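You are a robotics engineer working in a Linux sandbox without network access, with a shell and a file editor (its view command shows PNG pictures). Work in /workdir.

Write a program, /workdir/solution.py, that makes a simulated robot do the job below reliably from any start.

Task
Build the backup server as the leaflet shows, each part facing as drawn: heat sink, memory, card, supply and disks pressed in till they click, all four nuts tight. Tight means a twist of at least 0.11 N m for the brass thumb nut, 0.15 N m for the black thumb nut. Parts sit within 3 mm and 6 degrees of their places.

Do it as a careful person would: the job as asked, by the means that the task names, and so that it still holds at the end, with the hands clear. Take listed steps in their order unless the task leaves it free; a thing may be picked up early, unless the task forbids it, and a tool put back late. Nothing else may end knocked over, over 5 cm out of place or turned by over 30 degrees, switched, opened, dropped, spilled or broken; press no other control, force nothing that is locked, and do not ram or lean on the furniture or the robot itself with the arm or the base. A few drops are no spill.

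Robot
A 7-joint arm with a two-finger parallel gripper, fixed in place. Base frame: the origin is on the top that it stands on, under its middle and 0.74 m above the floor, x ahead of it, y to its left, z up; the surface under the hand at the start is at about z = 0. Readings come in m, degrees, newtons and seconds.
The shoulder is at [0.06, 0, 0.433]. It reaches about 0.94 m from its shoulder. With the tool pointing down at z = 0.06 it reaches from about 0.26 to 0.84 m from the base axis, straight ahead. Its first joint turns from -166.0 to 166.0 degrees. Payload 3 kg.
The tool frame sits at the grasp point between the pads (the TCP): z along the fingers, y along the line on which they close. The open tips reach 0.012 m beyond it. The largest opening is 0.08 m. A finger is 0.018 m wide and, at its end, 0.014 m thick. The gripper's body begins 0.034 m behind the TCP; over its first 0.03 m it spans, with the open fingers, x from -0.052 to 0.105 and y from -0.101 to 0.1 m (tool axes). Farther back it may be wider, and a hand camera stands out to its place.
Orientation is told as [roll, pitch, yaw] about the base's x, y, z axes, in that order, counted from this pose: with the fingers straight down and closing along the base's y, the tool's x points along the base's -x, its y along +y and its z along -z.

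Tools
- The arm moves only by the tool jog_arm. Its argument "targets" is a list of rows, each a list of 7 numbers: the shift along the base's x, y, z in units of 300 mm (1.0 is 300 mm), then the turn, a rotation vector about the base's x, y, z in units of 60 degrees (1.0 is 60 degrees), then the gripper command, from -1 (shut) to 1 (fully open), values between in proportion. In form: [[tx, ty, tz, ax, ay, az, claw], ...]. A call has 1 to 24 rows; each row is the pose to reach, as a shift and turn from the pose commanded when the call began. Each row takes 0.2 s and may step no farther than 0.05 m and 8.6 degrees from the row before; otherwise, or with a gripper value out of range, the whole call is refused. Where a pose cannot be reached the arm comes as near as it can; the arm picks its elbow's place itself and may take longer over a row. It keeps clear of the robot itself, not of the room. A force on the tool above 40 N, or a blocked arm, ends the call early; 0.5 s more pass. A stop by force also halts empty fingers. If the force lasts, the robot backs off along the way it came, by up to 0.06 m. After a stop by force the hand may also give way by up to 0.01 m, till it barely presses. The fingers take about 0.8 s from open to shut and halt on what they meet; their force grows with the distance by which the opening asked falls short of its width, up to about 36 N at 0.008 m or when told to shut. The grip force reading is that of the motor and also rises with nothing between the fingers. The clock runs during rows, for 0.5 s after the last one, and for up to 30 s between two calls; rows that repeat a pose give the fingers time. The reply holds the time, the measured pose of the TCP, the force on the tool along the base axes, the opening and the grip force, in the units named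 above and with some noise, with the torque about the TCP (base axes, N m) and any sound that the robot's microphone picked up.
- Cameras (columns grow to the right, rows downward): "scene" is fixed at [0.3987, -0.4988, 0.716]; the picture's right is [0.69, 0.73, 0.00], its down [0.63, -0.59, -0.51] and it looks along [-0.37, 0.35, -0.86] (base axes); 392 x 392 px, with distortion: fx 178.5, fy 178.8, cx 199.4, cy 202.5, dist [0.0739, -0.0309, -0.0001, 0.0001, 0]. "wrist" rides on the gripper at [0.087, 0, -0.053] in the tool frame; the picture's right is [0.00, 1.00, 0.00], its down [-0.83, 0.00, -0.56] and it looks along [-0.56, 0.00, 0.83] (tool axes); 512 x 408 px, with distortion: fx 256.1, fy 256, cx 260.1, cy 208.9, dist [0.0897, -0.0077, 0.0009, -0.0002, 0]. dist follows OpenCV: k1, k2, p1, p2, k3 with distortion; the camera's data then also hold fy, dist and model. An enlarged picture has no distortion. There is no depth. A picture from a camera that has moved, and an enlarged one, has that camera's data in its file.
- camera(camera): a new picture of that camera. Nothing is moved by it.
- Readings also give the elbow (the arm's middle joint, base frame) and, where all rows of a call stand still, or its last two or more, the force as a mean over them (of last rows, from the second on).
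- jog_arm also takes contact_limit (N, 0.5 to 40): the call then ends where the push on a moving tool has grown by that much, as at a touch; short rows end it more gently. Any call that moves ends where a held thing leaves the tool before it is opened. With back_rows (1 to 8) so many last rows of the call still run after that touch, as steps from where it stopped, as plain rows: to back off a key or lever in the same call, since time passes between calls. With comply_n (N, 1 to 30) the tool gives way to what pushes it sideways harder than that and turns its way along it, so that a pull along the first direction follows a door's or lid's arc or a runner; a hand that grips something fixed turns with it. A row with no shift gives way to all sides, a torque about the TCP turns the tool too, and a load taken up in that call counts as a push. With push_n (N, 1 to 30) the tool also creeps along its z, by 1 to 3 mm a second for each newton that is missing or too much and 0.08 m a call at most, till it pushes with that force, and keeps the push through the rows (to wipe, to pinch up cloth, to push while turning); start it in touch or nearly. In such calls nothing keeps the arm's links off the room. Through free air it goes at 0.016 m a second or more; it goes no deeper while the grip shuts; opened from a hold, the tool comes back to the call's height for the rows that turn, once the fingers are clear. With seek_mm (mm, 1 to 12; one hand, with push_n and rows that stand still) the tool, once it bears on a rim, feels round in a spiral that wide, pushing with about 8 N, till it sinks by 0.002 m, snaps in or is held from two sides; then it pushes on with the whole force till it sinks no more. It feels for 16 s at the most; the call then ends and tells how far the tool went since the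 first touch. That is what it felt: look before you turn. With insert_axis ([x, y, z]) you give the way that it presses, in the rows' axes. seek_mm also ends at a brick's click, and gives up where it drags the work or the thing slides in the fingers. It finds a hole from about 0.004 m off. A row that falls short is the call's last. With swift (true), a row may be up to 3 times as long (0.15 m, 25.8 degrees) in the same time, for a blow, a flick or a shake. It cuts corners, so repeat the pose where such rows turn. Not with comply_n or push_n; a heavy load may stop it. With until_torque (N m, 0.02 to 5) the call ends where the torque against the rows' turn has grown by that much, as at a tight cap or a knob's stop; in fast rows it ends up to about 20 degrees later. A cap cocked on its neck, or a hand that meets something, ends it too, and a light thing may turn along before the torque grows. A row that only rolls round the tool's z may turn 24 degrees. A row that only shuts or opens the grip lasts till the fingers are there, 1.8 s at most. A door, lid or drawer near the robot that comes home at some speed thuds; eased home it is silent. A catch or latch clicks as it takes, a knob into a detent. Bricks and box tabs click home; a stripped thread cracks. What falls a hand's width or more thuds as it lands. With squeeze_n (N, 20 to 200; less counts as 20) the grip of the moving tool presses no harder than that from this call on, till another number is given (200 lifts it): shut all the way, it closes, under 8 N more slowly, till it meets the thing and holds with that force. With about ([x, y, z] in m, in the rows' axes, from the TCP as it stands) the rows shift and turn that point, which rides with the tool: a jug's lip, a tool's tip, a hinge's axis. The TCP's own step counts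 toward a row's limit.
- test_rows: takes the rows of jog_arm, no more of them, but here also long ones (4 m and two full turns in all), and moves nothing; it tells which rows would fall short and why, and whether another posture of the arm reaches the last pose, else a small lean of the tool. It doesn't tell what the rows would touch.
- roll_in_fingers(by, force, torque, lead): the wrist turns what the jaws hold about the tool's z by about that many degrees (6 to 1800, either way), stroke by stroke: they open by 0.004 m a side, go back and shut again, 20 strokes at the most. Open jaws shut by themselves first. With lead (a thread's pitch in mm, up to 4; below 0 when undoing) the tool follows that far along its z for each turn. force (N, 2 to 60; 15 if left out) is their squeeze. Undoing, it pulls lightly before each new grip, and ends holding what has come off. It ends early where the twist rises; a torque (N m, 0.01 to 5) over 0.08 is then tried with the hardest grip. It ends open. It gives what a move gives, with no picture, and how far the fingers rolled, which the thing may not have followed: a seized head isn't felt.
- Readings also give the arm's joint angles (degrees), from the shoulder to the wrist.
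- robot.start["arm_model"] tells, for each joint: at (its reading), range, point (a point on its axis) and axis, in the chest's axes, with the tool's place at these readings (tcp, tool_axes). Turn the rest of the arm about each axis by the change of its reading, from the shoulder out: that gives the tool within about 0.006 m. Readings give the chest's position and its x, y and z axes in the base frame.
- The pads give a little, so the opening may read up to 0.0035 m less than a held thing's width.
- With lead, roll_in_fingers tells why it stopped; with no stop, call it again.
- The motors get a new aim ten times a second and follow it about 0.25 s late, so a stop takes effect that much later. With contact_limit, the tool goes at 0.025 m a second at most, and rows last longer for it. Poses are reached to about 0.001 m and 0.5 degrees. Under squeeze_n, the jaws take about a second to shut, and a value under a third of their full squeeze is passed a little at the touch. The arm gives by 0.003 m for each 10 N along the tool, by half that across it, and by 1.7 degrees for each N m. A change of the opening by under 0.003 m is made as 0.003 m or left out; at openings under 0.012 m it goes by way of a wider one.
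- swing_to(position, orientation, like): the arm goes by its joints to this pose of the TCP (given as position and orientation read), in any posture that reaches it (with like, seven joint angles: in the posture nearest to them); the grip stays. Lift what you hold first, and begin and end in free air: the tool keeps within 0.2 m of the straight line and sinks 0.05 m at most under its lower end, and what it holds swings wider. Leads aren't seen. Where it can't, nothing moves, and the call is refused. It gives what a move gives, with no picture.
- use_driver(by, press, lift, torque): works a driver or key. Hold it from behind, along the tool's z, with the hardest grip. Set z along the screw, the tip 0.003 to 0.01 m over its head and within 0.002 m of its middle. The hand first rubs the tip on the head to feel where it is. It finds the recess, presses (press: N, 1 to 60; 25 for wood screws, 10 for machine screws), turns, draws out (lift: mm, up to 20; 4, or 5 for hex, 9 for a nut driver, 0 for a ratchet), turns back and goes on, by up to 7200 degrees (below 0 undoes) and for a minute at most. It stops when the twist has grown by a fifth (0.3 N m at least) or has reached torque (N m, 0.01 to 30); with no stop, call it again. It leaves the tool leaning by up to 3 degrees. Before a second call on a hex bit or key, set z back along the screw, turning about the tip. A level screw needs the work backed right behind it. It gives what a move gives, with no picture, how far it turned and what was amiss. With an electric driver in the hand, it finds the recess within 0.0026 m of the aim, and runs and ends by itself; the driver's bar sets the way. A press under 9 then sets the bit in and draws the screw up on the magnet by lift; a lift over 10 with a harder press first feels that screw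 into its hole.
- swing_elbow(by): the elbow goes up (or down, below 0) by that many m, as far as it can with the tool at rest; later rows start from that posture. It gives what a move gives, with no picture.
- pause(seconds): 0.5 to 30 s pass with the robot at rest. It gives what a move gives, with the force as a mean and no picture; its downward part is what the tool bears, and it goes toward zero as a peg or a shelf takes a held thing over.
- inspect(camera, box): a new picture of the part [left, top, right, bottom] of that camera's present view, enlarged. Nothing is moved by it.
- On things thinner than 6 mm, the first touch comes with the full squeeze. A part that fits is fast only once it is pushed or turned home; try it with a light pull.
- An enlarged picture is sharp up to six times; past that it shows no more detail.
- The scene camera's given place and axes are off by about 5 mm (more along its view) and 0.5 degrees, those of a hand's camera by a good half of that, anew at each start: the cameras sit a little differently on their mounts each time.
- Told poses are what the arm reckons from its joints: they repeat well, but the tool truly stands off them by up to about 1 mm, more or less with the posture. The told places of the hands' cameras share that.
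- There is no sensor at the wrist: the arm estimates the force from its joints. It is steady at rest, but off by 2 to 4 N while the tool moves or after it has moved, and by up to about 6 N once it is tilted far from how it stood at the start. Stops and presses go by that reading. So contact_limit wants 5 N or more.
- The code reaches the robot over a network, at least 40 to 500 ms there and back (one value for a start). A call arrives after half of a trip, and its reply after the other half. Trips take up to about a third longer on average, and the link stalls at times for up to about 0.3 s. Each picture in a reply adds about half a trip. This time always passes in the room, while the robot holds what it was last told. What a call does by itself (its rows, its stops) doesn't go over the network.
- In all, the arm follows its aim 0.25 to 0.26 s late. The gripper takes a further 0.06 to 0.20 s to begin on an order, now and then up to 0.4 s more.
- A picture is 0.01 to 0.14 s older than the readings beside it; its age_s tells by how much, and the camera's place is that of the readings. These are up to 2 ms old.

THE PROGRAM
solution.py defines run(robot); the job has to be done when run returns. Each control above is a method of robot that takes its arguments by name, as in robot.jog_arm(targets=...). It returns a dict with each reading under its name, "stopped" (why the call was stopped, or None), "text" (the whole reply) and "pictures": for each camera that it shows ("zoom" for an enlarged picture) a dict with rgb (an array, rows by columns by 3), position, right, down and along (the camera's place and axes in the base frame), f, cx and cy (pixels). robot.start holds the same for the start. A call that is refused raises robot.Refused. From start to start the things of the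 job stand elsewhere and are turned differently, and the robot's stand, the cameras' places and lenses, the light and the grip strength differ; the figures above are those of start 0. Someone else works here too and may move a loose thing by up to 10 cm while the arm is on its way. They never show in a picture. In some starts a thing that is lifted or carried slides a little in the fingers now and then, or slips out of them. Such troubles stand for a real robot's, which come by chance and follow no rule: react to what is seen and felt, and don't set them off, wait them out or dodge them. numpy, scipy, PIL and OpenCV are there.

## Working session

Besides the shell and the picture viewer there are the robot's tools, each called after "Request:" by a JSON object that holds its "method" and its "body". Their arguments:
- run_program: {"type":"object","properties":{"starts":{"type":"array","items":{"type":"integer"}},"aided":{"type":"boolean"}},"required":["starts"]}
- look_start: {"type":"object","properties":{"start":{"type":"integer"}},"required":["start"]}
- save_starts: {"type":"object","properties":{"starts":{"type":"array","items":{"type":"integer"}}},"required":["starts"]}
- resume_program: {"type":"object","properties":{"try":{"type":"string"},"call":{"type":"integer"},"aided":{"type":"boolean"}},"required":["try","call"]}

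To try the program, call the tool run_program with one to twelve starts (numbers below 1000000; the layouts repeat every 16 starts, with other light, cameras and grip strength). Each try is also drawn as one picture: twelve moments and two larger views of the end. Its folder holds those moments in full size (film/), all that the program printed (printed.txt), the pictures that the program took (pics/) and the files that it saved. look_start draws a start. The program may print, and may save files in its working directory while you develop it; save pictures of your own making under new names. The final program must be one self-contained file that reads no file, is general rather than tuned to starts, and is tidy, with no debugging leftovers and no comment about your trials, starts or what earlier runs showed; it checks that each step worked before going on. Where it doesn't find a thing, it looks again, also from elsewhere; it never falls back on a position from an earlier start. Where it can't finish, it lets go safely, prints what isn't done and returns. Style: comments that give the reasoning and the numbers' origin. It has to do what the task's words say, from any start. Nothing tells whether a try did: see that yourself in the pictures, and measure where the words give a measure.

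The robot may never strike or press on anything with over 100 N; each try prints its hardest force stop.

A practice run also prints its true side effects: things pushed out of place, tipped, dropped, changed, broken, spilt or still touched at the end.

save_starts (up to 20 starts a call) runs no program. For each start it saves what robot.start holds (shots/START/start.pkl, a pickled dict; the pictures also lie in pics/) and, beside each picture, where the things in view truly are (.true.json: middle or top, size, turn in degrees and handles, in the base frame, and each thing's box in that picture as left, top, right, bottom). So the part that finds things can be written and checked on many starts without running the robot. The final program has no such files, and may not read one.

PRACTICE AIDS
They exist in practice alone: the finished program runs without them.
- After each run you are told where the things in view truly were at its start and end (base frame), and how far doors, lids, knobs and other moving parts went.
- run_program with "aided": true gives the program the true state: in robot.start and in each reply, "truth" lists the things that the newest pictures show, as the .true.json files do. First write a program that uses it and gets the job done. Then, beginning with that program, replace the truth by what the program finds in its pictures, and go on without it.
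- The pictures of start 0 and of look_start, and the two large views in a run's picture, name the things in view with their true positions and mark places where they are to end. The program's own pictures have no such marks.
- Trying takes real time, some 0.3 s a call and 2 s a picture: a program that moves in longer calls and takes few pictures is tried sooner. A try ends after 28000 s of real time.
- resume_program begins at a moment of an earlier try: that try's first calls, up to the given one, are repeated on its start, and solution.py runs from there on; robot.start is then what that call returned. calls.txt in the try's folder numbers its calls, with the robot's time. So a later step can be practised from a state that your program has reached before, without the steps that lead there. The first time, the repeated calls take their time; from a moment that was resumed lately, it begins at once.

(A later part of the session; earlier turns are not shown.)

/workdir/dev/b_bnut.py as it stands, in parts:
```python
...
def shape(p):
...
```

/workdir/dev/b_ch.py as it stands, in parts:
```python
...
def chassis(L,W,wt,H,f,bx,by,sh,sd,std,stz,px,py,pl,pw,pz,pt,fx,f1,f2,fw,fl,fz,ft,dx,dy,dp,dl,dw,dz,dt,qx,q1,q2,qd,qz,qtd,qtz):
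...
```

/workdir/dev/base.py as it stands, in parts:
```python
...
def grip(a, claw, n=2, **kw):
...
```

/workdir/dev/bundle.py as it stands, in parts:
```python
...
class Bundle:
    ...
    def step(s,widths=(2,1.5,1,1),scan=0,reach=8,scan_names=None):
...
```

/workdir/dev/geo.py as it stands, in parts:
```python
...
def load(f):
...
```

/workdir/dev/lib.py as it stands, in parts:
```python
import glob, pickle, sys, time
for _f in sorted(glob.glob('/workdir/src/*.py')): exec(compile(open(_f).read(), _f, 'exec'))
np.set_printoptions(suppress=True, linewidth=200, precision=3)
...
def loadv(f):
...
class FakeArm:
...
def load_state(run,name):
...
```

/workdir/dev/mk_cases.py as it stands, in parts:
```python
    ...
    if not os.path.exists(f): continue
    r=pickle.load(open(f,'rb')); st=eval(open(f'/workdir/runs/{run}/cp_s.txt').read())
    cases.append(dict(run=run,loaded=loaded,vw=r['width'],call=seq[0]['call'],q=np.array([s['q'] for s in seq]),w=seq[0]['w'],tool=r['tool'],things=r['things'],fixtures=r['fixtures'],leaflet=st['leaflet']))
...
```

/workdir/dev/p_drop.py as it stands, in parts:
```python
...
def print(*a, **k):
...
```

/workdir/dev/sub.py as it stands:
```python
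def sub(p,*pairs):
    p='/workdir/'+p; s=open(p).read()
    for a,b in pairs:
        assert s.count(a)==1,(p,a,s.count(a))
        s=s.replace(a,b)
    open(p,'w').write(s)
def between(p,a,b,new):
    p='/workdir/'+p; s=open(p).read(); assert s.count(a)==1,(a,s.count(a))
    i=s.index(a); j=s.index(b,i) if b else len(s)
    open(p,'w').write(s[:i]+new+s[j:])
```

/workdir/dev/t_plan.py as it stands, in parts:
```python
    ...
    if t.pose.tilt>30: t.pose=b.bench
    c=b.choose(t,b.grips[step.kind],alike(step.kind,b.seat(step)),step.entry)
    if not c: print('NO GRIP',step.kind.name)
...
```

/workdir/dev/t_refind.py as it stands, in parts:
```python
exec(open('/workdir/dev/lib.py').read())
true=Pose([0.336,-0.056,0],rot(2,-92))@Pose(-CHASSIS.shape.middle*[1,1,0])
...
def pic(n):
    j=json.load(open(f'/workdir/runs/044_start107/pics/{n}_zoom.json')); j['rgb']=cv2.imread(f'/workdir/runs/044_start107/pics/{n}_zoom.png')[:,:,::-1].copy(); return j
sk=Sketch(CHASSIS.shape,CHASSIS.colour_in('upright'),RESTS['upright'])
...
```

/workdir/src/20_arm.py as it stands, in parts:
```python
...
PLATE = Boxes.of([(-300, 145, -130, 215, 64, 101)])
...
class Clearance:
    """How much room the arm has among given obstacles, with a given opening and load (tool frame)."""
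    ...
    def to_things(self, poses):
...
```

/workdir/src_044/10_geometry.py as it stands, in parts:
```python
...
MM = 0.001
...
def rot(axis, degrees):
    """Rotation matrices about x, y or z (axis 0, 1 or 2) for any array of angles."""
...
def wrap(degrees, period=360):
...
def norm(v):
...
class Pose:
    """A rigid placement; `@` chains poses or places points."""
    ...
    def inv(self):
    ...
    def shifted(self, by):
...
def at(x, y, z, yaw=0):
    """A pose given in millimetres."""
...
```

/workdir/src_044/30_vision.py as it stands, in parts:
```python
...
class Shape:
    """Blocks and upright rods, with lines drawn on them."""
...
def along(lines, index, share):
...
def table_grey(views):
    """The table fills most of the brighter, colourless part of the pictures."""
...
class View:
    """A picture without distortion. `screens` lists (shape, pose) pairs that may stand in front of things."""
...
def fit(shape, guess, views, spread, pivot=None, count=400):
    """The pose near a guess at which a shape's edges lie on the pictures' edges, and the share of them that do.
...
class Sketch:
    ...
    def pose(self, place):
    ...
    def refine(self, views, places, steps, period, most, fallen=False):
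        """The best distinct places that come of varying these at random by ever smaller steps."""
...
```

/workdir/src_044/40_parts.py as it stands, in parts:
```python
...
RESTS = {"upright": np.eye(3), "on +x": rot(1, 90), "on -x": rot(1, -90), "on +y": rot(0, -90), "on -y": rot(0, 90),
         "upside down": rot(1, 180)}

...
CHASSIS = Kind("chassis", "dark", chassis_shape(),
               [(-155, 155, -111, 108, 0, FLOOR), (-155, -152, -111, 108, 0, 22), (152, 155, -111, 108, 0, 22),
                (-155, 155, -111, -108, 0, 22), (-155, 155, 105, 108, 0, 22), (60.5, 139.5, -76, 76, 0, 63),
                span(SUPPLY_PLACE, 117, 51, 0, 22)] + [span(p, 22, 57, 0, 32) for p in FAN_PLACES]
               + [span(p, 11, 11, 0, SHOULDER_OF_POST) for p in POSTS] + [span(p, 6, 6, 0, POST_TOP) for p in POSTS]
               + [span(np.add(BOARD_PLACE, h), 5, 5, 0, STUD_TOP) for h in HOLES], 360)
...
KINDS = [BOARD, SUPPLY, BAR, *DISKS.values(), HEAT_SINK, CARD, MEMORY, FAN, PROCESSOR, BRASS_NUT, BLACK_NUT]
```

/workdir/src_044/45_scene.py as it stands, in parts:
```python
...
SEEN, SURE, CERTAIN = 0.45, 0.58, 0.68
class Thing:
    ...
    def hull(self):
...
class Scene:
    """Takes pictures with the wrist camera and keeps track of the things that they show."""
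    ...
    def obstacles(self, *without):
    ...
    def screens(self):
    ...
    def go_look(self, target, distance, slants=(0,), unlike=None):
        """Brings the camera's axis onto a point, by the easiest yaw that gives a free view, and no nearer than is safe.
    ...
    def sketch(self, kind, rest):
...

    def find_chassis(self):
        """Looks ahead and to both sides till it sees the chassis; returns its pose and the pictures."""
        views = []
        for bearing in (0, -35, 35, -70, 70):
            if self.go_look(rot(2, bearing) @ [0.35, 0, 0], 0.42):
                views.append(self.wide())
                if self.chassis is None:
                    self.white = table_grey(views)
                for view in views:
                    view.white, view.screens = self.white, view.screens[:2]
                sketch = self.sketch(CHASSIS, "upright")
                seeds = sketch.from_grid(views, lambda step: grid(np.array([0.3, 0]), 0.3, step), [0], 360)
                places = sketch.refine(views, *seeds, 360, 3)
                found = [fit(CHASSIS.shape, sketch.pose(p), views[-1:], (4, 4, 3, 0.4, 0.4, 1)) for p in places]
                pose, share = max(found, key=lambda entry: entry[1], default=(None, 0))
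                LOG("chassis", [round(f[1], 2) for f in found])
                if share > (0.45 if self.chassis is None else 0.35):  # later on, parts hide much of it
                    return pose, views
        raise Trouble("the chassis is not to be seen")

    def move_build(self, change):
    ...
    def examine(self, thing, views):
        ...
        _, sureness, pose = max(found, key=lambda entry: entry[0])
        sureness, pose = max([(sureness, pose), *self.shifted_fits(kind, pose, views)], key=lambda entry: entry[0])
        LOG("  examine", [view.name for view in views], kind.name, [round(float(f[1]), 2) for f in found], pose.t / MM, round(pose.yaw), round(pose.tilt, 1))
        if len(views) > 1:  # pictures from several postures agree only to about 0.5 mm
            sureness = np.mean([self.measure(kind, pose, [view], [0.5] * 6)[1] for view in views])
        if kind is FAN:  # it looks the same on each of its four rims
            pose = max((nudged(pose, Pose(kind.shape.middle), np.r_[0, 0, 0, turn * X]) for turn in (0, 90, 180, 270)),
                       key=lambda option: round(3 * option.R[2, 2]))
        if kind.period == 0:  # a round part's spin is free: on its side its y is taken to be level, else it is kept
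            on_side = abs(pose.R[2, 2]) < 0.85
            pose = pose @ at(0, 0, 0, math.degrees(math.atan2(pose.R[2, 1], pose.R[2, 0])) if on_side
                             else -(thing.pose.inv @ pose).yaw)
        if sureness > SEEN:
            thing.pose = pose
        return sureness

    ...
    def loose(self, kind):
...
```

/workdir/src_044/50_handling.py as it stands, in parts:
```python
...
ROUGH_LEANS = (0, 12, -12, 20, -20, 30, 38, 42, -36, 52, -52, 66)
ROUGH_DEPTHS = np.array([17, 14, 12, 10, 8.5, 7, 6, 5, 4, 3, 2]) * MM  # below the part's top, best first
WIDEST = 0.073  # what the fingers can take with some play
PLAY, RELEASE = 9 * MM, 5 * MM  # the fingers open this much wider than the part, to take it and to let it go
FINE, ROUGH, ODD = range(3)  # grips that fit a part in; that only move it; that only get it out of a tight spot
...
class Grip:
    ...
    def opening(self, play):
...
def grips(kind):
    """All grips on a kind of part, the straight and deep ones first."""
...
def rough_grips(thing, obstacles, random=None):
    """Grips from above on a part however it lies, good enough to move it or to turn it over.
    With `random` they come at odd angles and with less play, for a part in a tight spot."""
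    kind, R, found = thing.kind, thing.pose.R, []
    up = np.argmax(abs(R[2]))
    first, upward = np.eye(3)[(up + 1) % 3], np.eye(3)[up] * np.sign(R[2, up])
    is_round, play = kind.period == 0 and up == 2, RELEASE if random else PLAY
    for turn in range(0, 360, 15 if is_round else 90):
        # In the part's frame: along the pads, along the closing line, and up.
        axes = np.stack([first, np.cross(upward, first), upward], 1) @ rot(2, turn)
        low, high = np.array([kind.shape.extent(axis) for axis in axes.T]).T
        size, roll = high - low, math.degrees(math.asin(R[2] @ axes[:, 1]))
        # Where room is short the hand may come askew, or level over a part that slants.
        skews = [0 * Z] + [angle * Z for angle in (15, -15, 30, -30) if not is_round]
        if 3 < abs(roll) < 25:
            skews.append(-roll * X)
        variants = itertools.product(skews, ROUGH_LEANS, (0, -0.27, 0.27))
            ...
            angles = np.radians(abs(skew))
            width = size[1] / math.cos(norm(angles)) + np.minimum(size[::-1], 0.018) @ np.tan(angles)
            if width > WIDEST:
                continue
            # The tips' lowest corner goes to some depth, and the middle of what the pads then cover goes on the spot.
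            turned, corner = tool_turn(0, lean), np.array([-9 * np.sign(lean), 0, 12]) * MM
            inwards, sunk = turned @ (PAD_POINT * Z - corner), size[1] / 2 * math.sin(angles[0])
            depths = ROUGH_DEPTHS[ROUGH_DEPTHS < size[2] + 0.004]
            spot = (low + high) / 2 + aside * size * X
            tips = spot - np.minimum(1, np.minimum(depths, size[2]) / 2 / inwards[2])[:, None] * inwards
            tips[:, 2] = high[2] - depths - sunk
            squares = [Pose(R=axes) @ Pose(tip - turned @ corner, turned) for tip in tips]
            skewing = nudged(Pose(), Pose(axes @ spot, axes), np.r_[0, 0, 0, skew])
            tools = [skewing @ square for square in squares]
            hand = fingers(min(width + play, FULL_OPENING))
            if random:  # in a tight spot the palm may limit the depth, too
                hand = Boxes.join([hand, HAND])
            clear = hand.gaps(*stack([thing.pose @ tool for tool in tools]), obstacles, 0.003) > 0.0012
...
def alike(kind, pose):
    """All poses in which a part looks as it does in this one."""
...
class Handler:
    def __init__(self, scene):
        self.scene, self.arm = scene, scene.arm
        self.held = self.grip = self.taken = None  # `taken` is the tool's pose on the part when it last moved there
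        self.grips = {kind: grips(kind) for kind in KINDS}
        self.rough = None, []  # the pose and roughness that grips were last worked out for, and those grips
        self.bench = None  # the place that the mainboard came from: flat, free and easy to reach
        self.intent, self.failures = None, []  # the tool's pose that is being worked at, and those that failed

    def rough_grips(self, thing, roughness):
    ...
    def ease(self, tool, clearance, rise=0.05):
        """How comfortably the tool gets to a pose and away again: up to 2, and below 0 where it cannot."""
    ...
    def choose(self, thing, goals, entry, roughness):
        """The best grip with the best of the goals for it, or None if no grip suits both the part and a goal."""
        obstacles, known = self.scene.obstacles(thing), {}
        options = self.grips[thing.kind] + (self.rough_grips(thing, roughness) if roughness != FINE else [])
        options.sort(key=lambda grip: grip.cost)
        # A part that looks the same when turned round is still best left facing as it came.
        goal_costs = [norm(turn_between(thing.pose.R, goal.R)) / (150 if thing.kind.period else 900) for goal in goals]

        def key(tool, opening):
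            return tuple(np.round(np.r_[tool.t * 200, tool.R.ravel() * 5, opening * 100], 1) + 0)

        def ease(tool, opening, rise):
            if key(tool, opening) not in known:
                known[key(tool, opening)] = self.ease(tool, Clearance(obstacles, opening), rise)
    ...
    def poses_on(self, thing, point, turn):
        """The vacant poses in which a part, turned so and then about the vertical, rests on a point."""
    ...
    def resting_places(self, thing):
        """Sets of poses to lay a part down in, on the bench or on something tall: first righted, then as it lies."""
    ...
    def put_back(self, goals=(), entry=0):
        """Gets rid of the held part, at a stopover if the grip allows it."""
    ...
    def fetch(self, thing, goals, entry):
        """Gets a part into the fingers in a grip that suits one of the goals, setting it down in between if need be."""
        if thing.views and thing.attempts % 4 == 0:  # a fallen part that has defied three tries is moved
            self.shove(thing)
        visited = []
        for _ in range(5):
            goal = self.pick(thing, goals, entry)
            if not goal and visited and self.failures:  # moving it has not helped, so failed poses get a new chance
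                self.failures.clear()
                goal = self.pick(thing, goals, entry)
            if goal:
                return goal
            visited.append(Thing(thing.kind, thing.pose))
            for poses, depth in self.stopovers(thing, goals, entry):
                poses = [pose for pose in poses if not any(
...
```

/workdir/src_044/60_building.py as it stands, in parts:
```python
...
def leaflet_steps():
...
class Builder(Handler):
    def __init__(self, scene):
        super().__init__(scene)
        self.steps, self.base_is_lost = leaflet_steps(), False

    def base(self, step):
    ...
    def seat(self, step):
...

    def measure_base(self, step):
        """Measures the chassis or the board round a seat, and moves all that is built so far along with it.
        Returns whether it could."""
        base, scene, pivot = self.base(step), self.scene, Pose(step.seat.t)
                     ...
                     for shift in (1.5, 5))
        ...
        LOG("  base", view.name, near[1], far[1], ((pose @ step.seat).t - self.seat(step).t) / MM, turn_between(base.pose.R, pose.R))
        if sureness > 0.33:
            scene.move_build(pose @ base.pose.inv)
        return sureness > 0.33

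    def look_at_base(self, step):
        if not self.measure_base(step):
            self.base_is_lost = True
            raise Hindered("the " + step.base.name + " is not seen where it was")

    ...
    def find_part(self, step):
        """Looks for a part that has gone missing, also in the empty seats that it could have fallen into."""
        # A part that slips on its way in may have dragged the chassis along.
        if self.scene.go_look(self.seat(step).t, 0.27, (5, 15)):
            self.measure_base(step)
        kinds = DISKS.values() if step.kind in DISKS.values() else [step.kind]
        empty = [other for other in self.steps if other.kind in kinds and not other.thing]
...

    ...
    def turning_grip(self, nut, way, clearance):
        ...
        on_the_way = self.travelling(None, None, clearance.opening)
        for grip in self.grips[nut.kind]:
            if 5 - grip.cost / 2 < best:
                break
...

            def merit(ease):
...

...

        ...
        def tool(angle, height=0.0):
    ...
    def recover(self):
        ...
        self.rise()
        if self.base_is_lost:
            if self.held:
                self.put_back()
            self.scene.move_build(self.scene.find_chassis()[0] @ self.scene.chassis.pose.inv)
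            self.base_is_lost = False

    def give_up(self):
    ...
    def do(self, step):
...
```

```bash
cd /workdir && export OPENBLAS_NUM_THREADS=1
cat > /tmp/e.py <<'EOF'
exec(open('/workdir/dev/sub.py').read())
sub('src/45_scene.py',
('''    def find_chassis(self):
''','''    def fit_chassis(self, guess, view):
        """The chassis' pose near a guess, and the share of its edges that show where no fitted part hides them."""
        view.screens[2:] = [(thing.kind.shape, guess @ self.chassis.pose.inv @ thing.pose)
                            for thing in self.things if thing.fitted and thing is not self.chassis]
        return fit(CHASSIS.shape, guess, [view], (4, 4, 3, 0.4, 0.4, 1))

    def find_chassis(self):
'''),
('''                places = sketch.refine(views, *seeds, 360, 3)
                found = [fit(CHASSIS.shape, sketch.pose(p), views[-1:], (4, 4, 3, 0.4, 0.4, 1)) for p in places]
''','''                # Once parts are in it, the colours no longer tell its two ends apart; its edges do.
                found = [self.fit_chassis(sketch.pose(place) @ at(0, 0, 0, turn), views[-1])
                         for place in sketch.refine(views, *seeds, 360, 3) for turn in (0, 180)]
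'''),
('''                if share > (0.45 if self.chassis is None else 0.35):  # later on, parts hide much of it
''','''                if share > SEEN:
'''),
('''        if kind.period == 0:  # a round part's spin is free: on its side its y is taken to be level, else it is kept
''','''        if kind.period == 0:  # a round part's spin is free: on its side it is taken to rest on +x, else it is kept
'''),
('''math.atan2(pose.R[2, 1], pose.R[2, 0])) if on_side''','''math.atan2(-pose.R[2, 1], -pose.R[2, 0])) if on_side'''))
sub('src/50_handling.py',
('''np.array([17, 14, 12,''','''np.array([17, 16, 14, 12,'''),
('''            spot = (low + high) / 2 + aside * size * X
''','''            # Taken more than some 2 mm off its axis, a round part would be squeezed out.
            spot = (low + high) / 2 + aside * (0.008 if is_round else size[0]) * X
'''),
('''        self.grips = {kind: grips(kind) for kind in KINDS}
''','''        self.grips = {kind: grips(kind) for kind in KINDS}
        # At a seat the camera has to see what is round it, so it must look down by some 20 degrees at least.
        self.fitting_grips = {kind: [grip for grip in self.grips[kind] if (grip.tool @ scene.camera).R[2, 2] < -0.3]
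                              for kind in KINDS}
'''),
('''        options = self.grips[thing.kind] + (self.rough_grips(thing, roughness) if roughness != FINE else [])
        options.sort(key=lambda grip: grip.cost)
''','''        options = self.fitting_grips[thing.kind]
        if roughness != FINE:
            options = sorted(self.grips[thing.kind] + self.rough_grips(thing, roughness), key=lambda grip: grip.cost)
'''),
('''        visited = []
        for _ in range(5):
''','''        visited = []
        for _ in range(7):  # a nut that is upside down may have to be set down four times
'''))
sub('src/60_building.py',
('''        self.steps, self.base_is_lost = leaflet_steps(), False
''','''        self.steps = leaflet_steps()
        self.unseen = None  # the step whose base was not seen where it should be
'''),
('''    def measure_base(self, step):
''','''    def measure_base(self, step, least=0.33):
'''),
('''        if sureness > 0.33:
            scene.move_build(pose @ base.pose.inv)
        return sureness > 0.33
''','''        if sureness > least:
            scene.move_build(pose @ base.pose.inv)
        return sureness > least

    def look_down_on_base(self, step):
        """Goes to measure the base from above, where the hand hides nothing; returns whether it could."""
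        return self.scene.go_look(self.seat(step).t, 0.27, (5, 15)) and self.measure_base(step, SEEN)
'''),
('''            self.base_is_lost = True
''','''            self.unseen = step
'''),
('''        # A part that slips on its way in may have dragged the chassis along.
        if self.scene.go_look(self.seat(step).t, 0.27, (5, 15)):
            self.measure_base(step)
''','''        self.look_down_on_base(step)  # a part that slips on its way in may have dragged the chassis along
'''),
('''        for grip in self.grips[nut.kind]:
''','''        for grip in self.fitting_grips[nut.kind]:
'''),
('''        if self.base_is_lost:
            if self.held:
                self.put_back()
            self.scene.move_build(self.scene.find_chassis()[0] @ self.scene.chassis.pose.inv)
            self.base_is_lost = False
''','''        if self.unseen:
            if self.held:
                self.put_back()
            if not self.look_down_on_base(self.unseen):
                self.scene.move_build(self.scene.find_chassis()[0] @ self.scene.chassis.pose.inv)
            self.unseen = None
'''))
EOF
python3 /tmp/e.py; cat > dev/t_fetch.py <<'EOF'
import sys
exec(open('/workdir/dev/lib.py').read().replace('/workdir/src/',f'/workdir/{sys.argv[1]}/'))
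# usage: t_fetch.py src step runs... : plans the regrasps of an upside-down nut offline
FakeArm.can_reach=lambda *a:True
def LOG(*a): pass
n=int(sys.argv[2])
for run in sys.argv[3:]:
    s=load_state(run,n-1); b=Builder(s); b.bench=Pose(*eval(open(f'/workdir/runs/{run}/cp_{n-1}.txt').read())['bench']); step=b.steps[n]
    t=s.loose(step.kind)[0]; was=round(t.pose.tilt)
    if was<170: f=Thing(t.kind,Pose(t.middle,rot(2,37*len(run)+int(run[-2:])*50)@RESTS['upside down'])); t.pose=f.pose.shifted((t.lowest-f.lowest)*Z)
    print('==',run,'tilt',was,(t.middle/MM).round(),'chassis',(s.chassis.pose.t/MM).round(),flush=True); t0=time.process_time()
    def lean(tool): return round(math.degrees(math.asin(tool.R[2,0]*.999999)))
    def pick(thing,goals,entry,roughness=FINE):
        c=b.choose(thing,goals,entry,roughness)
        if not c: return None
        b.held,b.grip=thing,c[0]; g=c[0].tool
        zs=np.arange(thing.kind.shape.high[2]-0.01,thing.kind.shape.high[2],0.0001); p=g.inv@(zs[:,None]*Z); cover=((abs(p[:,0])<0.009)&(p[:,2]<0.012)&(p[:,2]>-0.009)).sum()/10
        print('  ',['fine','rough','odd'][roughness],'cost %.2f'%c[0].cost,'lean',lean(thing.pose@g),'->',lean(c[1]@g),'head covered',cover,'to',(c[1].t/MM).round(),'tilt',round(c[1].tilt),'cpu %d'%(time.process_time()-t0),flush=True)
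        return c[1]
    def set_down(goal,entry): b.held.pose=goal; b.held=None
    def shed(*a): pass
    b.pick,b.set_down,b.shed,b.shove=pick,set_down,shed,lambda t:None
    try: b.fetch(t,alike(step.kind,b.seat(step)),step.entry)
    except Trouble as e: print('   TROUBLE',e)
EOF
(timeout 560 python3 dev/t_fetch.py src_044 19 042_start75 042_start77 > /tmp/o.txt 2>&1 & timeout 560 python3 dev/t_fetch.py src 19 042_start75 042_start77 > /tmp/n.txt 2>&1; wait); cat /tmp/o.txt /tmp/n.txt
```

```text
== 042_start75 tilt 180 [  86. -391.    9.] chassis [335. -54.   0.]
   rough cost 1.80 lean 0 -> 0 head covered 6.0 to [362. 345.  26.] tilt 180 cpu 77
   rough cost 2.84 lean 38 -> -52 head covered 1.7 to [406.  36.  60.] tilt 90 cpu 135
   rough cost 1.80 lean 0 -> 0 head covered 10.0 to [358. 353.  19.] tilt 90 cpu 170
   fine cost 1.76 lean 46 -> -44 head covered 8.3 to [ 423. -133.  119.] tilt 0 cpu 174
== 042_start77 tilt 180 [  45. -353.    9.] chassis [270.   2.  -0.]
   rough cost 1.80 lean 0 -> 0 head covered 6.0 to [314. 392.  27.] tilt 180 cpu 69
   rough cost 2.91 lean 42 -> -48 head covered 1.2 to [333.  99.  59.] tilt 90 cpu 114
   fine cost 2.25 lean 30 -> -60 head covered 8.0 to [364. -68. 119.] tilt 0 cpu 117
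== 042_start75 tilt 180 [  86. -391.    9.] chassis [335. -54.   0.]
   rough cost 1.80 lean 0 -> 0 head covered 8.0 to [362. 345.  26.] tilt 180 cpu 94
   rough cost 2.91 lean 42 -> -48 head covered 5.1 to [406.  36.  60.] tilt 90 cpu 159
   rough cost 1.80 lean 0 -> 0 head covered 10.0 to [358. 353.  19.] tilt 90 cpu 201
   rough cost 1.76 lean 46 -> -44 head covered 8.3 to [411.  28.  49.] tilt 0 cpu 218
   fine cost 0.00 lean 0 -> 0 head covered 8.0 to [ 423. -133.  119.] tilt 0 cpu 220
== 042_start77 tilt 180 [  45. -353.    9.] chassis [270.   2.  -0.]
   rough cost 1.80 lean 0 -> 0 head covered 8.0 to [314. 392.  27.] tilt 180 cpu 67
   rough cost 2.91 lean 42 -> -48 head covered 5.1 to [333.  99.  59.] tilt 90 cpu 108
   fine cost 2.25 lean -30 -> 60 head covered 8.0 to [364. -68. 119.] tilt 0 cpu 109
```

```bash
cd /workdir && export OPENBLAS_NUM_THREADS=1 && cat > dev/t_find.py <<'EOF'
exec(open('/workdir/dev/lib.py').read())
def run(s,views):
    it=iter(views); s.go_look=lambda *a:True; s.wide=lambda:next(it)
    try: return s.find_chassis()[0]
    except (Trouble,StopIteration): return None
def LOG(*a): print('  ',[float(x) for x in a[1]],end='')
for f in sorted(glob.glob('/workdir/runs/04[02]_*/v001.pkl')):
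    st=eval(open(f.replace('v001.pkl','cp_s.txt')).read()); true=Pose(*st['things'][0][1]); v=loadv(f)
    v.screens.append((Shape([(c,h,False,None) for c,h in zip(PLATE.centres,PLATE.halves)]),Pose()))
    s=Scene.__new__(Scene); s.things=[]; s.sketches={}; s.chassis=None
    p=run(s,[v]); print(f.split('/')[-2],p and (round(norm(p.t-true.t)/MM),round(wrap(p.yaw-true.yaw))),flush=True)
true=Pose([0.336,-0.056,0],rot(2,-92))@Pose(-CHASSIS.shape.middle*[1,1,0])
def pic(n):
    j=json.load(open(f'/workdir/runs/044_start107/pics/{n}_zoom.json')); j['rgb']=cv2.imread(f'/workdir/runs/044_start107/pics/{n}_zoom.png')[:,:,::-1].copy(); return j
for ns in ((1364,1368,1372),(1386,1390,1394)):
    plate=(Shape([(c,h,False,None) for c,h in zip(PLATE.centres,PLATE.halves)]),Pose()); views=[View(pic(n),Pose(),[plate,plate]) for n in ns]
    s=Scene.__new__(Scene); s.sketches={}; s.white=table_grey(views[:1]); ch=true@at(50,-30,0,10); bd=ch@leaflet_steps()[0].seat
    s.things=[Thing(CHASSIS,ch)]+[Thing(k.kind,(ch if k.base is CHASSIS else bd)@k.seat) for k in leaflet_steps()[:-1]]; s.chassis=s.things[0]
    for t in s.things: t.fitted=True
    p=run(s,views); print('built',p and (round(norm(p.t-true.t)/MM),round(wrap(p.yaw-true.yaw))))
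EOF
(timeout 570 python3 dev/t_find.py > /tmp/f.txt 2>&1; for r in $(ls runs | grep -E "^04[01]_start(48|44|47|41|45)$|^042_start(68|71|72|75|78)$|^039_start(3|19|35)$"); do echo "== $r"; timeout 200 python3 dev/t_plan.py $r s 2>&1 | grep -E "NO GRIP|no room|Error|turning" | cut -c1-80; done > /tmp/p.txt) & (python3 dev/t_fetch.py src 18 042_start73 042_start72 042_start66; python3 dev/t_fetch.py src 2 042_start65 042_start77 ) > /tmp/n.txt 2>&1; wait; cat /tmp/f.txt /tmp/p.txt /tmp/n.txt
```

```text
Still running in the background as job /tmp/bash_jobs.1000/73869e1770ec (pid 6941).
```

```bash
cat /tmp/bash_jobs.1000/73869e1770ec/stdout /tmp/bash_jobs.1000/73869e1770ec/stderr
```

```text
   [0.57, 0.29, 0.25, 0.2, 0.19, 0.17]040_start33 (7, 0)
   [0.67, 0.34, 0.25, 0.26, 0.25, 0.2]040_start34 (2, 0)
   [0.65, 0.36, 0.35, 0.23]040_start36 (3, 0)
   [0.65, 0.33, 0.27, 0.2, 0.24, 0.27]040_start37 (5, 0)
   [0.56, 0.28, 0.23, 0.16, 0.22, 0.13]040_start38 (3, 0)
   [0.65, 0.33, 0.32, 0.22]040_start39 (3, 0)
   [0.7, 0.35, 0.32, 0.27, 0.28, 0.25]040_start40 (1, 0)
   [0.69, 0.36, 0.33, 0.28]040_start41 (2, 0)
   [0.64, 0.3, 0.18, 0.12, 0.34, 0.23]040_start42 (4, 0)
   [0.55, 0.29, 0.31, 0.23, 0.25, 0.18]040_start43 (4, 0)
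   [0.68, 0.37, 0.3, 0.26, 0.24, 0.23]040_start45 (4, 0)
   [0.64, 0.33, 0.29, 0.21]040_start46 (4, 0)
   [0.66, 0.34, 0.29, 0.27, 0.25, 0.22]042_start65 (5, 0)
   [0.6, 0.3, 0.31, 0.27, 0.22, 0.23]042_start66 (5, 0)
   [0.63, 0.34, 0.32, 0.22, 0.26, 0.27]042_start68 (4, 0)
   [0.62, 0.32, 0.29, 0.23, 0.25, 0.21]042_start69 (4, 0)
   [0.61, 0.28, 0.22, 0.2, 0.25, 0.21]042_start70 (4, 0)
   [0.54, 0.29, 0.21, 0.18]042_start71 (6, 0)
   [0.71, 0.36, 0.31, 0.26, 0.24, 0.23]042_start72 (5, 0)
   [0.64, 0.34, 0.28, 0.22]042_start73 (5, 0)
   [0.63, 0.33, 0.32, 0.2]042_start74 (4, 0)
   [0.57, 0.29, 0.32, 0.23, 0.28, 0.24]042_start75 (2, 0)
   [0.58, 0.31, 0.25, 0.22]042_start77 (11, 0)
   [0.53, 0.27, 0.29, 0.21]042_start78 (2, 0)
   [0.36, 0.61, 0.22, 0.21, 0.21, 0.24]built (6, 0)
   [0.33, 0.62, 0.27, 0.23, 0.23, 0.24]built (5, 0)
== 039_start19
AttributeError: 'Grip' object has no attribute 'R'
== 040_start41
AttributeError: 'Grip' object has no attribute 'R'
== 040_start45
AttributeError: 'Grip' object has no attribute 'R'
== 041_start48
AttributeError: 'Grip' object has no attribute 'R'
== 042_start68
AttributeError: 'Grip' object has no attribute 'R'
== 042_start71
AttributeError: 'Grip' object has no attribute 'R'
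== 042_start72
AttributeError: 'Grip' object has no attribute 'R'
== 042_start75
AttributeError: 'Grip' object has no attribute 'R'
== 042_start78
AttributeError: 'Grip' object has no attribute 'R'
Traceback (most recent call last):
  File "/workdir/dev/t_fetch.py", line 8, in <module>
    s=load_state(run,n-1); b=Builder(s); b.bench=Pose(*eval(open(f'/workdir/runs/{run}/cp_{n-1}.txt').read())['bench']); step=b.steps[n]
  File "<string>", line 55, in load_state
FileNotFoundError: [Errno 2] No such file or directory: '/workdir/runs/042_start73/cp_17.txt'
== 042_start65 tilt 90 [110. 333.  11.] chassis [322. -35.   1.]
   rough cost 1.80 lean 0 -> 0 head covered 5.0 to [365. 336.  30.] tilt 180 cpu 51
   rough cost 1.80 lean 0 -> 0 head covered 5.0 to [365. 336.  30.] tilt 180 cpu 109
   rough cost 1.80 lean 0 -> 0 head covered 5.0 to [365. 336.  30.] tilt 180 cpu 179
   rough cost 1.80 lean 0 -> 0 head covered 5.0 to [365. 336.  30.] tilt 180 cpu 243
   rough cost 1.80 lean 0 -> 0 head covered 5.0 to [365. 336.  30.] tilt 180 cpu 311
   rough cost 1.80 lean 0 -> 0 head covered 5.0 to [365. 336.  30.] tilt 180 cpu 373
   rough cost 1.80 lean 0 -> 0 head covered 5.0 to [210. 295.  62.] tilt 180 cpu 430
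   odd cost 2.29 lean 1 -> 1 head covered 4.9 to [365. 336.  40.] tilt 180 cpu 438
   TROUBLE the brass thumb nut had to be taken out of a tight spot
== 042_start77 tilt 90 [ 39. 312.  11.] chassis [272.   1.   1.]
   rough cost 1.80 lean 0 -> 0 head covered 5.0 to [314. 392.  31.] tilt 180 cpu 31
   rough cost 1.80 lean 0 -> 0 head covered 5.0 to [314. 392.  31.] tilt 180 cpu 91
   rough cost 1.80 lean 0 -> 0 head covered 5.0 to [314. 392.  31.] tilt 180 cpu 149
   rough cost 1.80 lean 0 -> 0 head covered 5.0 to [314. 392.  31.] tilt 180 cpu 208
   rough cost 1.80 lean 0 -> 0 head covered 5.0 to [314. 392.  31.] tilt 180 cpu 261
   rough cost 1.80 lean 0 -> 0 head covered 5.0 to [314. 392.  31.] tilt 180 cpu 317
   rough cost 1.80 lean 0 -> 0 head covered 5.0 to [156. 355.  62.] tilt 180 cpu 375
   odd cost 2.32 lean 11 -> 11 head covered 3.6 to [314. 392.  41.] tilt 180 cpu 384
   TROUBLE the brass thumb nut had to be taken out of a tight spot
```

```bash
cd /workdir && export OPENBLAS_NUM_THREADS=1 && sed -i 's/b.choose(t,b.grips\[step.kind\],alike(step.kind,b.seat(step)),step.entry)/b.choose(t,alike(step.kind,b.seat(step)),step.entry,FINE)/' dev/t_plan.py && grep -n -A1 "^BRASS_NUT\|^HEAT_SINK\|^SUPPLY =" src/40_parts.py; cat > dev/t_turn.py <<'EOF'
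import sys
exec(open('/workdir/dev/lib.py').read().replace('/workdir/src/',f'/workdir/{sys.argv[1]}/'))
# which grips on an upside-down nut on the bench clear everything when it is then laid on its side on something tall
FakeArm.can_reach=lambda *a:True
run,n=sys.argv[2],int(sys.argv[3])
s=load_state(run,n-1); b=Builder(s); b.bench=Pose(*eval(open(f'/workdir/runs/{run}/cp_{n-1}.txt').read())['bench']); step=b.steps[n]
t=s.loose(step.kind)[0]; t.pose=b.poses_on(t,b.bench.t,RESTS['upside down'])[0]
places=[p for p in b.resting_places(t) if p and 80<p[0].tilt<100]
for g in b.grips[t.kind]+b.rough_grips(t,ROUGH):
    tool=t.pose@g.tool
    if abs(g.tool.R[1,1])<0.999 or g.tool.R[1,1]<0: continue
    here=b.ease(tool,Clearance(s.obstacles(t),g.opening(PLAY)))
    if g.square is None and here<0: continue
    zs=np.arange(t.kind.shape.high[2]-0.01,t.kind.shape.high[2],0.0001); p=g.tool.inv@(zs[:,None]*Z); cover=((abs(p[:,0])<0.009)&(p[:,2]<0.012)&(p[:,2]>-0.009)).sum()/10
    cl=Clearance(s.obstacles(t),g.opening(RELEASE)); lean=round(math.degrees(math.asin(tool.R[2,0]*.999999)))
    if abs(lean)>25: print('lean',lean,'cost %.2f'%g.cost,'cover',cover,'here %.1f'%here,'gap %.1f'%(Clearance(s.obstacles(t),g.opening(PLAY)).to_things([tool])/MM),[(round(max(cl.to_things([q@g.tool]) for q in poses)/MM,1).item(),round(float(max(b.ease(q@g.tool,cl,0.03) for q in poses)),1)) for poses in places[1:]])
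EOF
(python3 dev/t_turn.py src_044 042_start65 2 > /tmp/o.txt 2>&1 & python3 dev/t_turn.py src 042_start65 2 > /tmp/n.txt 2>&1; wait); cat /tmp/o.txt; echo; cat /tmp/n.txt
```

```text
114:BRASS_NUT = Kind("brass thumb nut", "brass", nut_shape(19, 12.8, 12.1, 5.5, "brass"),
115-                 [span(MIDDLE, 17.5, 17.5, 12, 22), span(MIDDLE, 12.8, 12.8, 0, 12)], 0, 2)
--
118:HEAT_SINK = Kind("heat sink", "copper",
119-                 Shape([block(45.8, 45.7, (0, 5.5), "copper")]
--
130:SUPPLY = Kind("power supply", "yellow",
131-              Shape([block(109.2, 43.3, (0, 39.8), "black"), block((-49.7, 5.7), 32.2, (39.8, 39.9), "yellow")]),
lean 30 cost 2.30 cover 2.5 here 1.9 gap 5.4 [(-21.9, -1.0), (-14.1, -1.0)]
lean 30 cost 2.71 cover 3.3 here 1.9 gap 5.4 [(-27.0, -1.0), (-19.2, -1.0)]
lean 30 cost 2.71 cover 0.0 here 1.9 gap 5.4 [(-16.7, -1.0), (-8.9, -1.0)]
lean 38 cost 2.43 cover 2.8 here 1.8 gap 4.6 [(-7.2, -1.0), (-2.7, -1.0)]
lean 38 cost 2.84 cover 2.0 here 1.9 gap 5.4 [(-12.3, -1.0), (-7.8, -1.0)]
lean 38 cost 2.84 cover 0.0 here 1.8 gap 4.5 [(-2.1, -1.0), (2.4, -1.0)]
lean 42 cost 2.50 cover 3.0 here 1.8 gap 4.5 [(-2.5, -1.0), (-2.6, -1.0)]
lean 42 cost 2.91 cover 1.7 here 1.9 gap 5.4 [(-7.6, -1.0), (-7.7, -1.0)]
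lean 42 cost 2.91 cover 0.0 here 1.8 gap 4.5 [(2.7, -1.0), (2.6, 1.4)]
lean -36 cost 2.40 cover 2.7 here -1.0 gap -7.6 [(-86.0, -1.0), (-88.1, -1.0)]
lean -36 cost 2.80 cover 0.0 here -1.0 gap -7.6 [(-89.7, -1.0), (-88.6, -1.0)]
lean -36 cost 2.80 cover 2.2 here -1.0 gap -7.6 [(-90.7, -1.0), (-82.9, -1.0)]
lean 52 cost 2.67 cover 4.1 here -1.0 gap -0.9 [(-1.7, -1.0), (-1.8, -1.0)]
lean 52 cost 3.07 cover 1.4 here -1.0 gap -0.9 [(-6.8, -1.0), (-6.9, -1.0)]
lean 52 cost 3.07 cover 0.0 here -1.0 gap -0.9 [(3.4, 1.6), (3.3, 1.6)]
lean -52 cost 2.67 cover 4.1 here -1.0 gap -31.2 [(-93.2, -1.0), (-101.0, -1.0)]
lean -52 cost 3.07 cover 0.0 here -1.0 gap -31.2 [(-88.1, -1.0), (-95.9, -1.0)]
lean -52 cost 3.07 cover 1.4 here -1.0 gap -31.2 [(-98.3, -1.0), (-96.6, -1.0)]
lean 66 cost 2.90 cover 4.3 here -1.0 gap -16.1 [(-0.0, -1.0), (-0.1, -1.0)]
lean 66 cost 3.31 cover 2.0 here -1.0 gap -16.1 [(-5.2, -1.0), (-5.2, -1.0)]
lean 66 cost 3.31 cover 0.0 here -1.0 gap -16.1 [(5.1, 1.9), (5.0, 1.8)]

lean 30 cost 2.30 cover 2.5 here 1.9 gap 5.4 [(-21.9, -1.0), (-14.1, -1.0)]
lean 30 cost 2.71 cover 3.8 here 1.9 gap 5.4 [(-24.0, -1.0), (-16.2, -1.0)]
lean 30 cost 2.71 cover 1.3 here 1.9 gap 5.4 [(-19.7, -1.0), (-11.9, -1.0)]
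lean 38 cost 2.43 cover 2.8 here 1.8 gap 4.6 [(-7.2, -1.0), (-2.7, -1.0)]
lean 38 cost 2.84 cover 4.4 here 1.9 gap 5.4 [(-9.4, -1.0), (-4.9, -1.0)]
lean 38 cost 2.84 cover 1.1 here 1.8 gap 4.5 [(-5.0, -1.0), (-0.6, -1.0)]
lean 42 cost 2.50 cover 3.0 here 1.8 gap 4.5 [(-2.5, -1.0), (-2.6, -1.0)]
lean 42 cost 2.91 cover 4.9 here 1.8 gap 4.5 [(-4.6, -1.0), (-4.7, -1.0)]
lean 42 cost 2.91 cover 1.1 here 1.8 gap 4.5 [(-0.3, -1.0), (-0.4, -1.0)]
lean -36 cost 2.40 cover 2.7 here -1.0 gap -7.6 [(-86.0, -1.0), (-88.1, -1.0)]
lean -36 cost 2.80 cover 1.1 here -1.0 gap -7.6 [(-86.7, -1.0), (-90.2, -1.0)]
lean -36 cost 2.80 cover 4.2 here -1.0 gap -7.6 [(-88.1, -1.0), (-85.9, -1.0)]
lean 52 cost 2.67 cover 4.1 here -1.0 gap -0.9 [(-1.7, -1.0), (-1.8, -1.0)]
lean 52 cost 3.07 cover 3.8 here -1.0 gap -0.9 [(-3.9, -1.0), (-3.9, -1.0)]
lean 52 cost 3.07 cover 1.4 here -1.0 gap -0.9 [(0.5, -1.0), (0.4, -1.0)]
lean -52 cost 2.67 cover 4.1 here -1.0 gap -31.2 [(-93.2, -1.0), (-101.0, -1.0)]
lean -52 cost 3.07 cover 1.4 here -1.0 gap -31.2 [(-91.0, -1.0), (-98.8, -1.0)]
lean -52 cost 3.07 cover 3.8 here -1.0 gap -31.2 [(-95.4, -1.0), (-99.5, -1.0)]
lean 66 cost 2.90 cover 4.3 here -1.0 gap -16.1 [(-0.0, -1.0), (-0.1, -1.0)]
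lean 66 cost 3.31 cover 3.3 here -1.0 gap -16.1 [(-2.2, -1.0), (-2.3, -1.0)]
lean 66 cost 3.31 cover 3.4 here -1.0 gap -16.1 [(2.1, 1.4), (2.0, 1.3)]
```

```bash
cd /workdir && export OPENBLAS_NUM_THREADS=1 && cat > /tmp/e.py <<'EOF'
exec(open('/workdir/dev/sub.py').read())
sub('src/50_handling.py',
('''            # Taken more than some 2 mm off its axis, a round part would be squeezed out.
            spot = (low + high) / 2 + aside * (0.008 if is_round else size[0]) * X
''','''            if is_round and upward[2] < 0:  # a nut that is upside down is taken by its head
                depths += size[2] - 0.0011 - depths[0]
            spot = (low + high) / 2 + np.clip(aside * size[0], -most_aside, most_aside) * X
'''),
('''    for turn in range(0, 360, 15 if is_round else 90):
''','''    # A round part is squeezed out if it is taken far off its axis. So that goes only as far as lets the pads, which
    # reach 11 mm to the side, clear the ground when the part is laid down.
    most_aside = 0.0125 - kind.hull.halves[0, 0] if is_round else math.inf
    for turn in range(0, 360, 15 if is_round else 90):
'''))
EOF
python3 /tmp/e.py; (python3 dev/t_turn.py src 042_start75 19 > /tmp/o.txt 2>&1 & python3 dev/t_turn.py src 042_start65 2 > /tmp/n.txt 2>&1; wait); grep -v "here -1" /tmp/o.txt; echo; grep -v "here -1" /tmp/n.txt
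(for r in 039_start19 040_start41 040_start45 041_start48 042_start68 042_start71 042_start72 042_start75 042_start78; do echo "== $r"; timeout 200 python3 dev/t_plan.py $r s 2>&1 | grep -E "NO GRIP|no room|Error|turning" | cut -c1-80; done > /tmp/p.txt) & (timeout 450 python3 dev/t_fetch.py src 2 042_start65 042_start77 ) > /tmp/n.txt 2>&1; wait; cat /tmp/p.txt /tmp/n.txt
```

```text
lean 30 cost 2.30 cover 6.5 here 1.2 gap 1.4 [(-11.1, -1.0), (-2.6, -1.0)]
lean 30 cost 2.71 cover 7.4 here 1.2 gap 1.4 [(-12.6, -1.0), (-4.1, -1.0)]
lean 30 cost 2.71 cover 5.7 here 1.2 gap 1.4 [(-9.6, -1.0), (-1.1, -1.0)]
lean 38 cost 2.43 cover 6.8 here 1.2 gap 1.4 [(-0.5, -1.0), (-0.5, -1.0)]
lean 38 cost 2.84 cover 7.9 here 1.2 gap 1.4 [(-2.0, -1.0), (-2.0, -1.0)]
lean 38 cost 2.84 cover 5.6 here 1.2 gap 1.4 [(1.0, -1.0), (1.0, -1.0)]
lean 42 cost 2.50 cover 7.0 here 1.2 gap 1.4 [(-0.4, -1.0), (-0.3, -1.0)]
lean 42 cost 2.91 cover 8.3 here 1.2 gap 1.4 [(-1.9, -1.0), (-1.8, -1.0)]
lean 42 cost 2.91 cover 5.6 here 1.2 gap 1.4 [(1.1, 1.2), (1.2, -1.0)]

lean 30 cost 2.30 cover 6.2 here 1.2 gap 1.4 [(-21.3, -1.0), (-13.5, -1.0)]
lean 30 cost 2.71 cover 8.3 here 1.2 gap 1.4 [(-25.0, -1.0), (-17.2, -1.0)]
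lean 30 cost 2.71 cover 4.0 here 1.2 gap 1.4 [(-17.5, -1.0), (-9.7, -1.0)]
lean 38 cost 2.43 cover 6.3 here 1.2 gap 1.4 [(-6.6, -1.0), (-2.1, -1.0)]
lean 38 cost 2.84 cover 8.5 here 1.2 gap 1.4 [(-10.4, -1.0), (-5.9, -1.0)]
lean 38 cost 2.84 cover 3.4 here 1.2 gap 1.4 [(-2.9, -1.0), (1.6, -1.0)]
lean 42 cost 2.50 cover 6.5 here 1.2 gap 1.4 [(-2.0, -1.0), (-2.1, -1.0)]
lean 42 cost 2.91 cover 7.8 here 1.2 gap 1.4 [(-5.7, -1.0), (-5.8, -1.0)]
lean 42 cost 2.91 cover 3.2 here 1.2 gap 1.4 [(1.8, -1.0), (1.7, 1.3)]
Still running in the background as job /tmp/bash_jobs.1000/8dedf8708169 (pid 7166).
```

```bash
cat /tmp/p.txt /tmp/n.txt
```

```text
== 039_start19
turning 3.89 cost 1.33 lean 32 yaw 0 room 40
turning 4.98 cost 0.00 lean 0 yaw -15 room 60
turning 4.25 cost 1.40 lean 36 yaw -30 room 60
turning 4.74 cost 0.00 lean 0 yaw 0 room 42.00
== 040_start41
turning 2.29 cost 2.01 lean -32 yaw -178 room 18
turning 4.98 cost 0.00 lean 0 yaw 17 room 60
NO GRIP fan
turning 4.20 cost 1.47 lean 40 yaw -43 room 60
turning 4.65 cost 0.00 lean 0 yaw 2 room 42.00
== 040_start45
turning 3.36 cost 1.62 lean 36 yaw 3 room 22
turning 4.99 cost 0.00 lean 0 yaw -12 room 60
NO GRIP fan
turning 3.81 cost 1.47 lean 40 yaw -42 room 54
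turning 4.55 cost 0.87 lean 4 yaw -12 room 60
== 041_start48
turning 4.22 cost 1.33 lean 32 yaw 0 room 54
turning 4.98 cost 0.00 lean 0 yaw -15 room 60
turning 4.53 cost 0.00 lean 0 yaw 15 room 60
turning 4.74 cost 0.00 lean 0 yaw 0 room 42.00
== 042_start68
turning 3.73 cost 1.33 lean 32 yaw 0 room 28
turning 4.98 cost 0.00 lean 0 yaw -15 room 60
NO GRIP heat sink
turning 3.71 cost 1.47 lean 40 yaw -30 room 52
turning 4.56 cost 0.00 lean 0 yaw 0 room 42.00
== 042_start71
turning 3.71 cost 1.33 lean 32 yaw -1 room 28
turning 4.98 cost 0.00 lean 0 yaw -16 room 60
NO GRIP fan
turning 3.59 cost 2.21 lean 44 yaw -31 room 56
turning 4.56 cost 0.87 lean 4 yaw -1 room 60
== 042_start72
turning 5.00 cost 0.00 lean 0 yaw 0 room 60
turning 4.98 cost 0.00 lean 0 yaw 15 room 60
turning 4.25 cost 1.40 lean 36 yaw -30 room 60
turning 4.74 cost 0.00 lean 0 yaw 0 room 42.00
== 042_start75
turning 4.85 cost 0.00 lean 0 yaw -137 room 60
turning 4.98 cost 0.00 lean 0 yaw -17 room 60
turning 4.97 cost 0.00 lean 0 yaw -2 room 60
turning 4.74 cost 0.00 lean 0 yaw -2 room 42.00
== 042_start78
turning 3.69 cost 1.33 lean 32 yaw 0 room 26
turning 4.98 cost 0.00 lean 0 yaw -15 room 60
turning 3.49 cost 2.21 lean 44 yaw -30 room 52
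turning 4.52 cost 0.93 lean 8 yaw 0 room 60
== 042_start65 tilt 90 [110. 333.  11.] chassis [322. -35.   1.]
   rough cost 1.80 lean 0 -> 0 head covered 8.0 to [365. 336.  30.] tilt 180 cpu 53
   rough cost 2.91 lean 42 -> -48 head covered 3.2 to [ 179. -305.   57.] tilt 90 cpu 105
   rough cost 2.34 lean -38 -> 52 head covered 7.5 to [365. 336.   8.] tilt 0 cpu 116
   fine cost 0.00 lean 0 -> 0 head covered 10.0 to [329.  -6.  18.] tilt 0 cpu 117
== 042_start77 tilt 90 [ 39. 312.  11.] chassis [272.   1.   1.]
   rough cost 1.80 lean 0 -> 0 head covered 8.0 to [314. 392.  31.] tilt 180 cpu 41
   rough cost 2.91 lean 42 -> -48 head covered 3.2 to [ 126. -248.   57.] tilt 90 cpu 95
   rough cost 2.34 lean 38 -> -52 head covered 7.5 to [ 137. -248.   48.] tilt 0 cpu 110
   fine cost 0.00 lean 0 -> 0 head covered 10.0 to [279.  30.  19.] tilt 0 cpu 111
```

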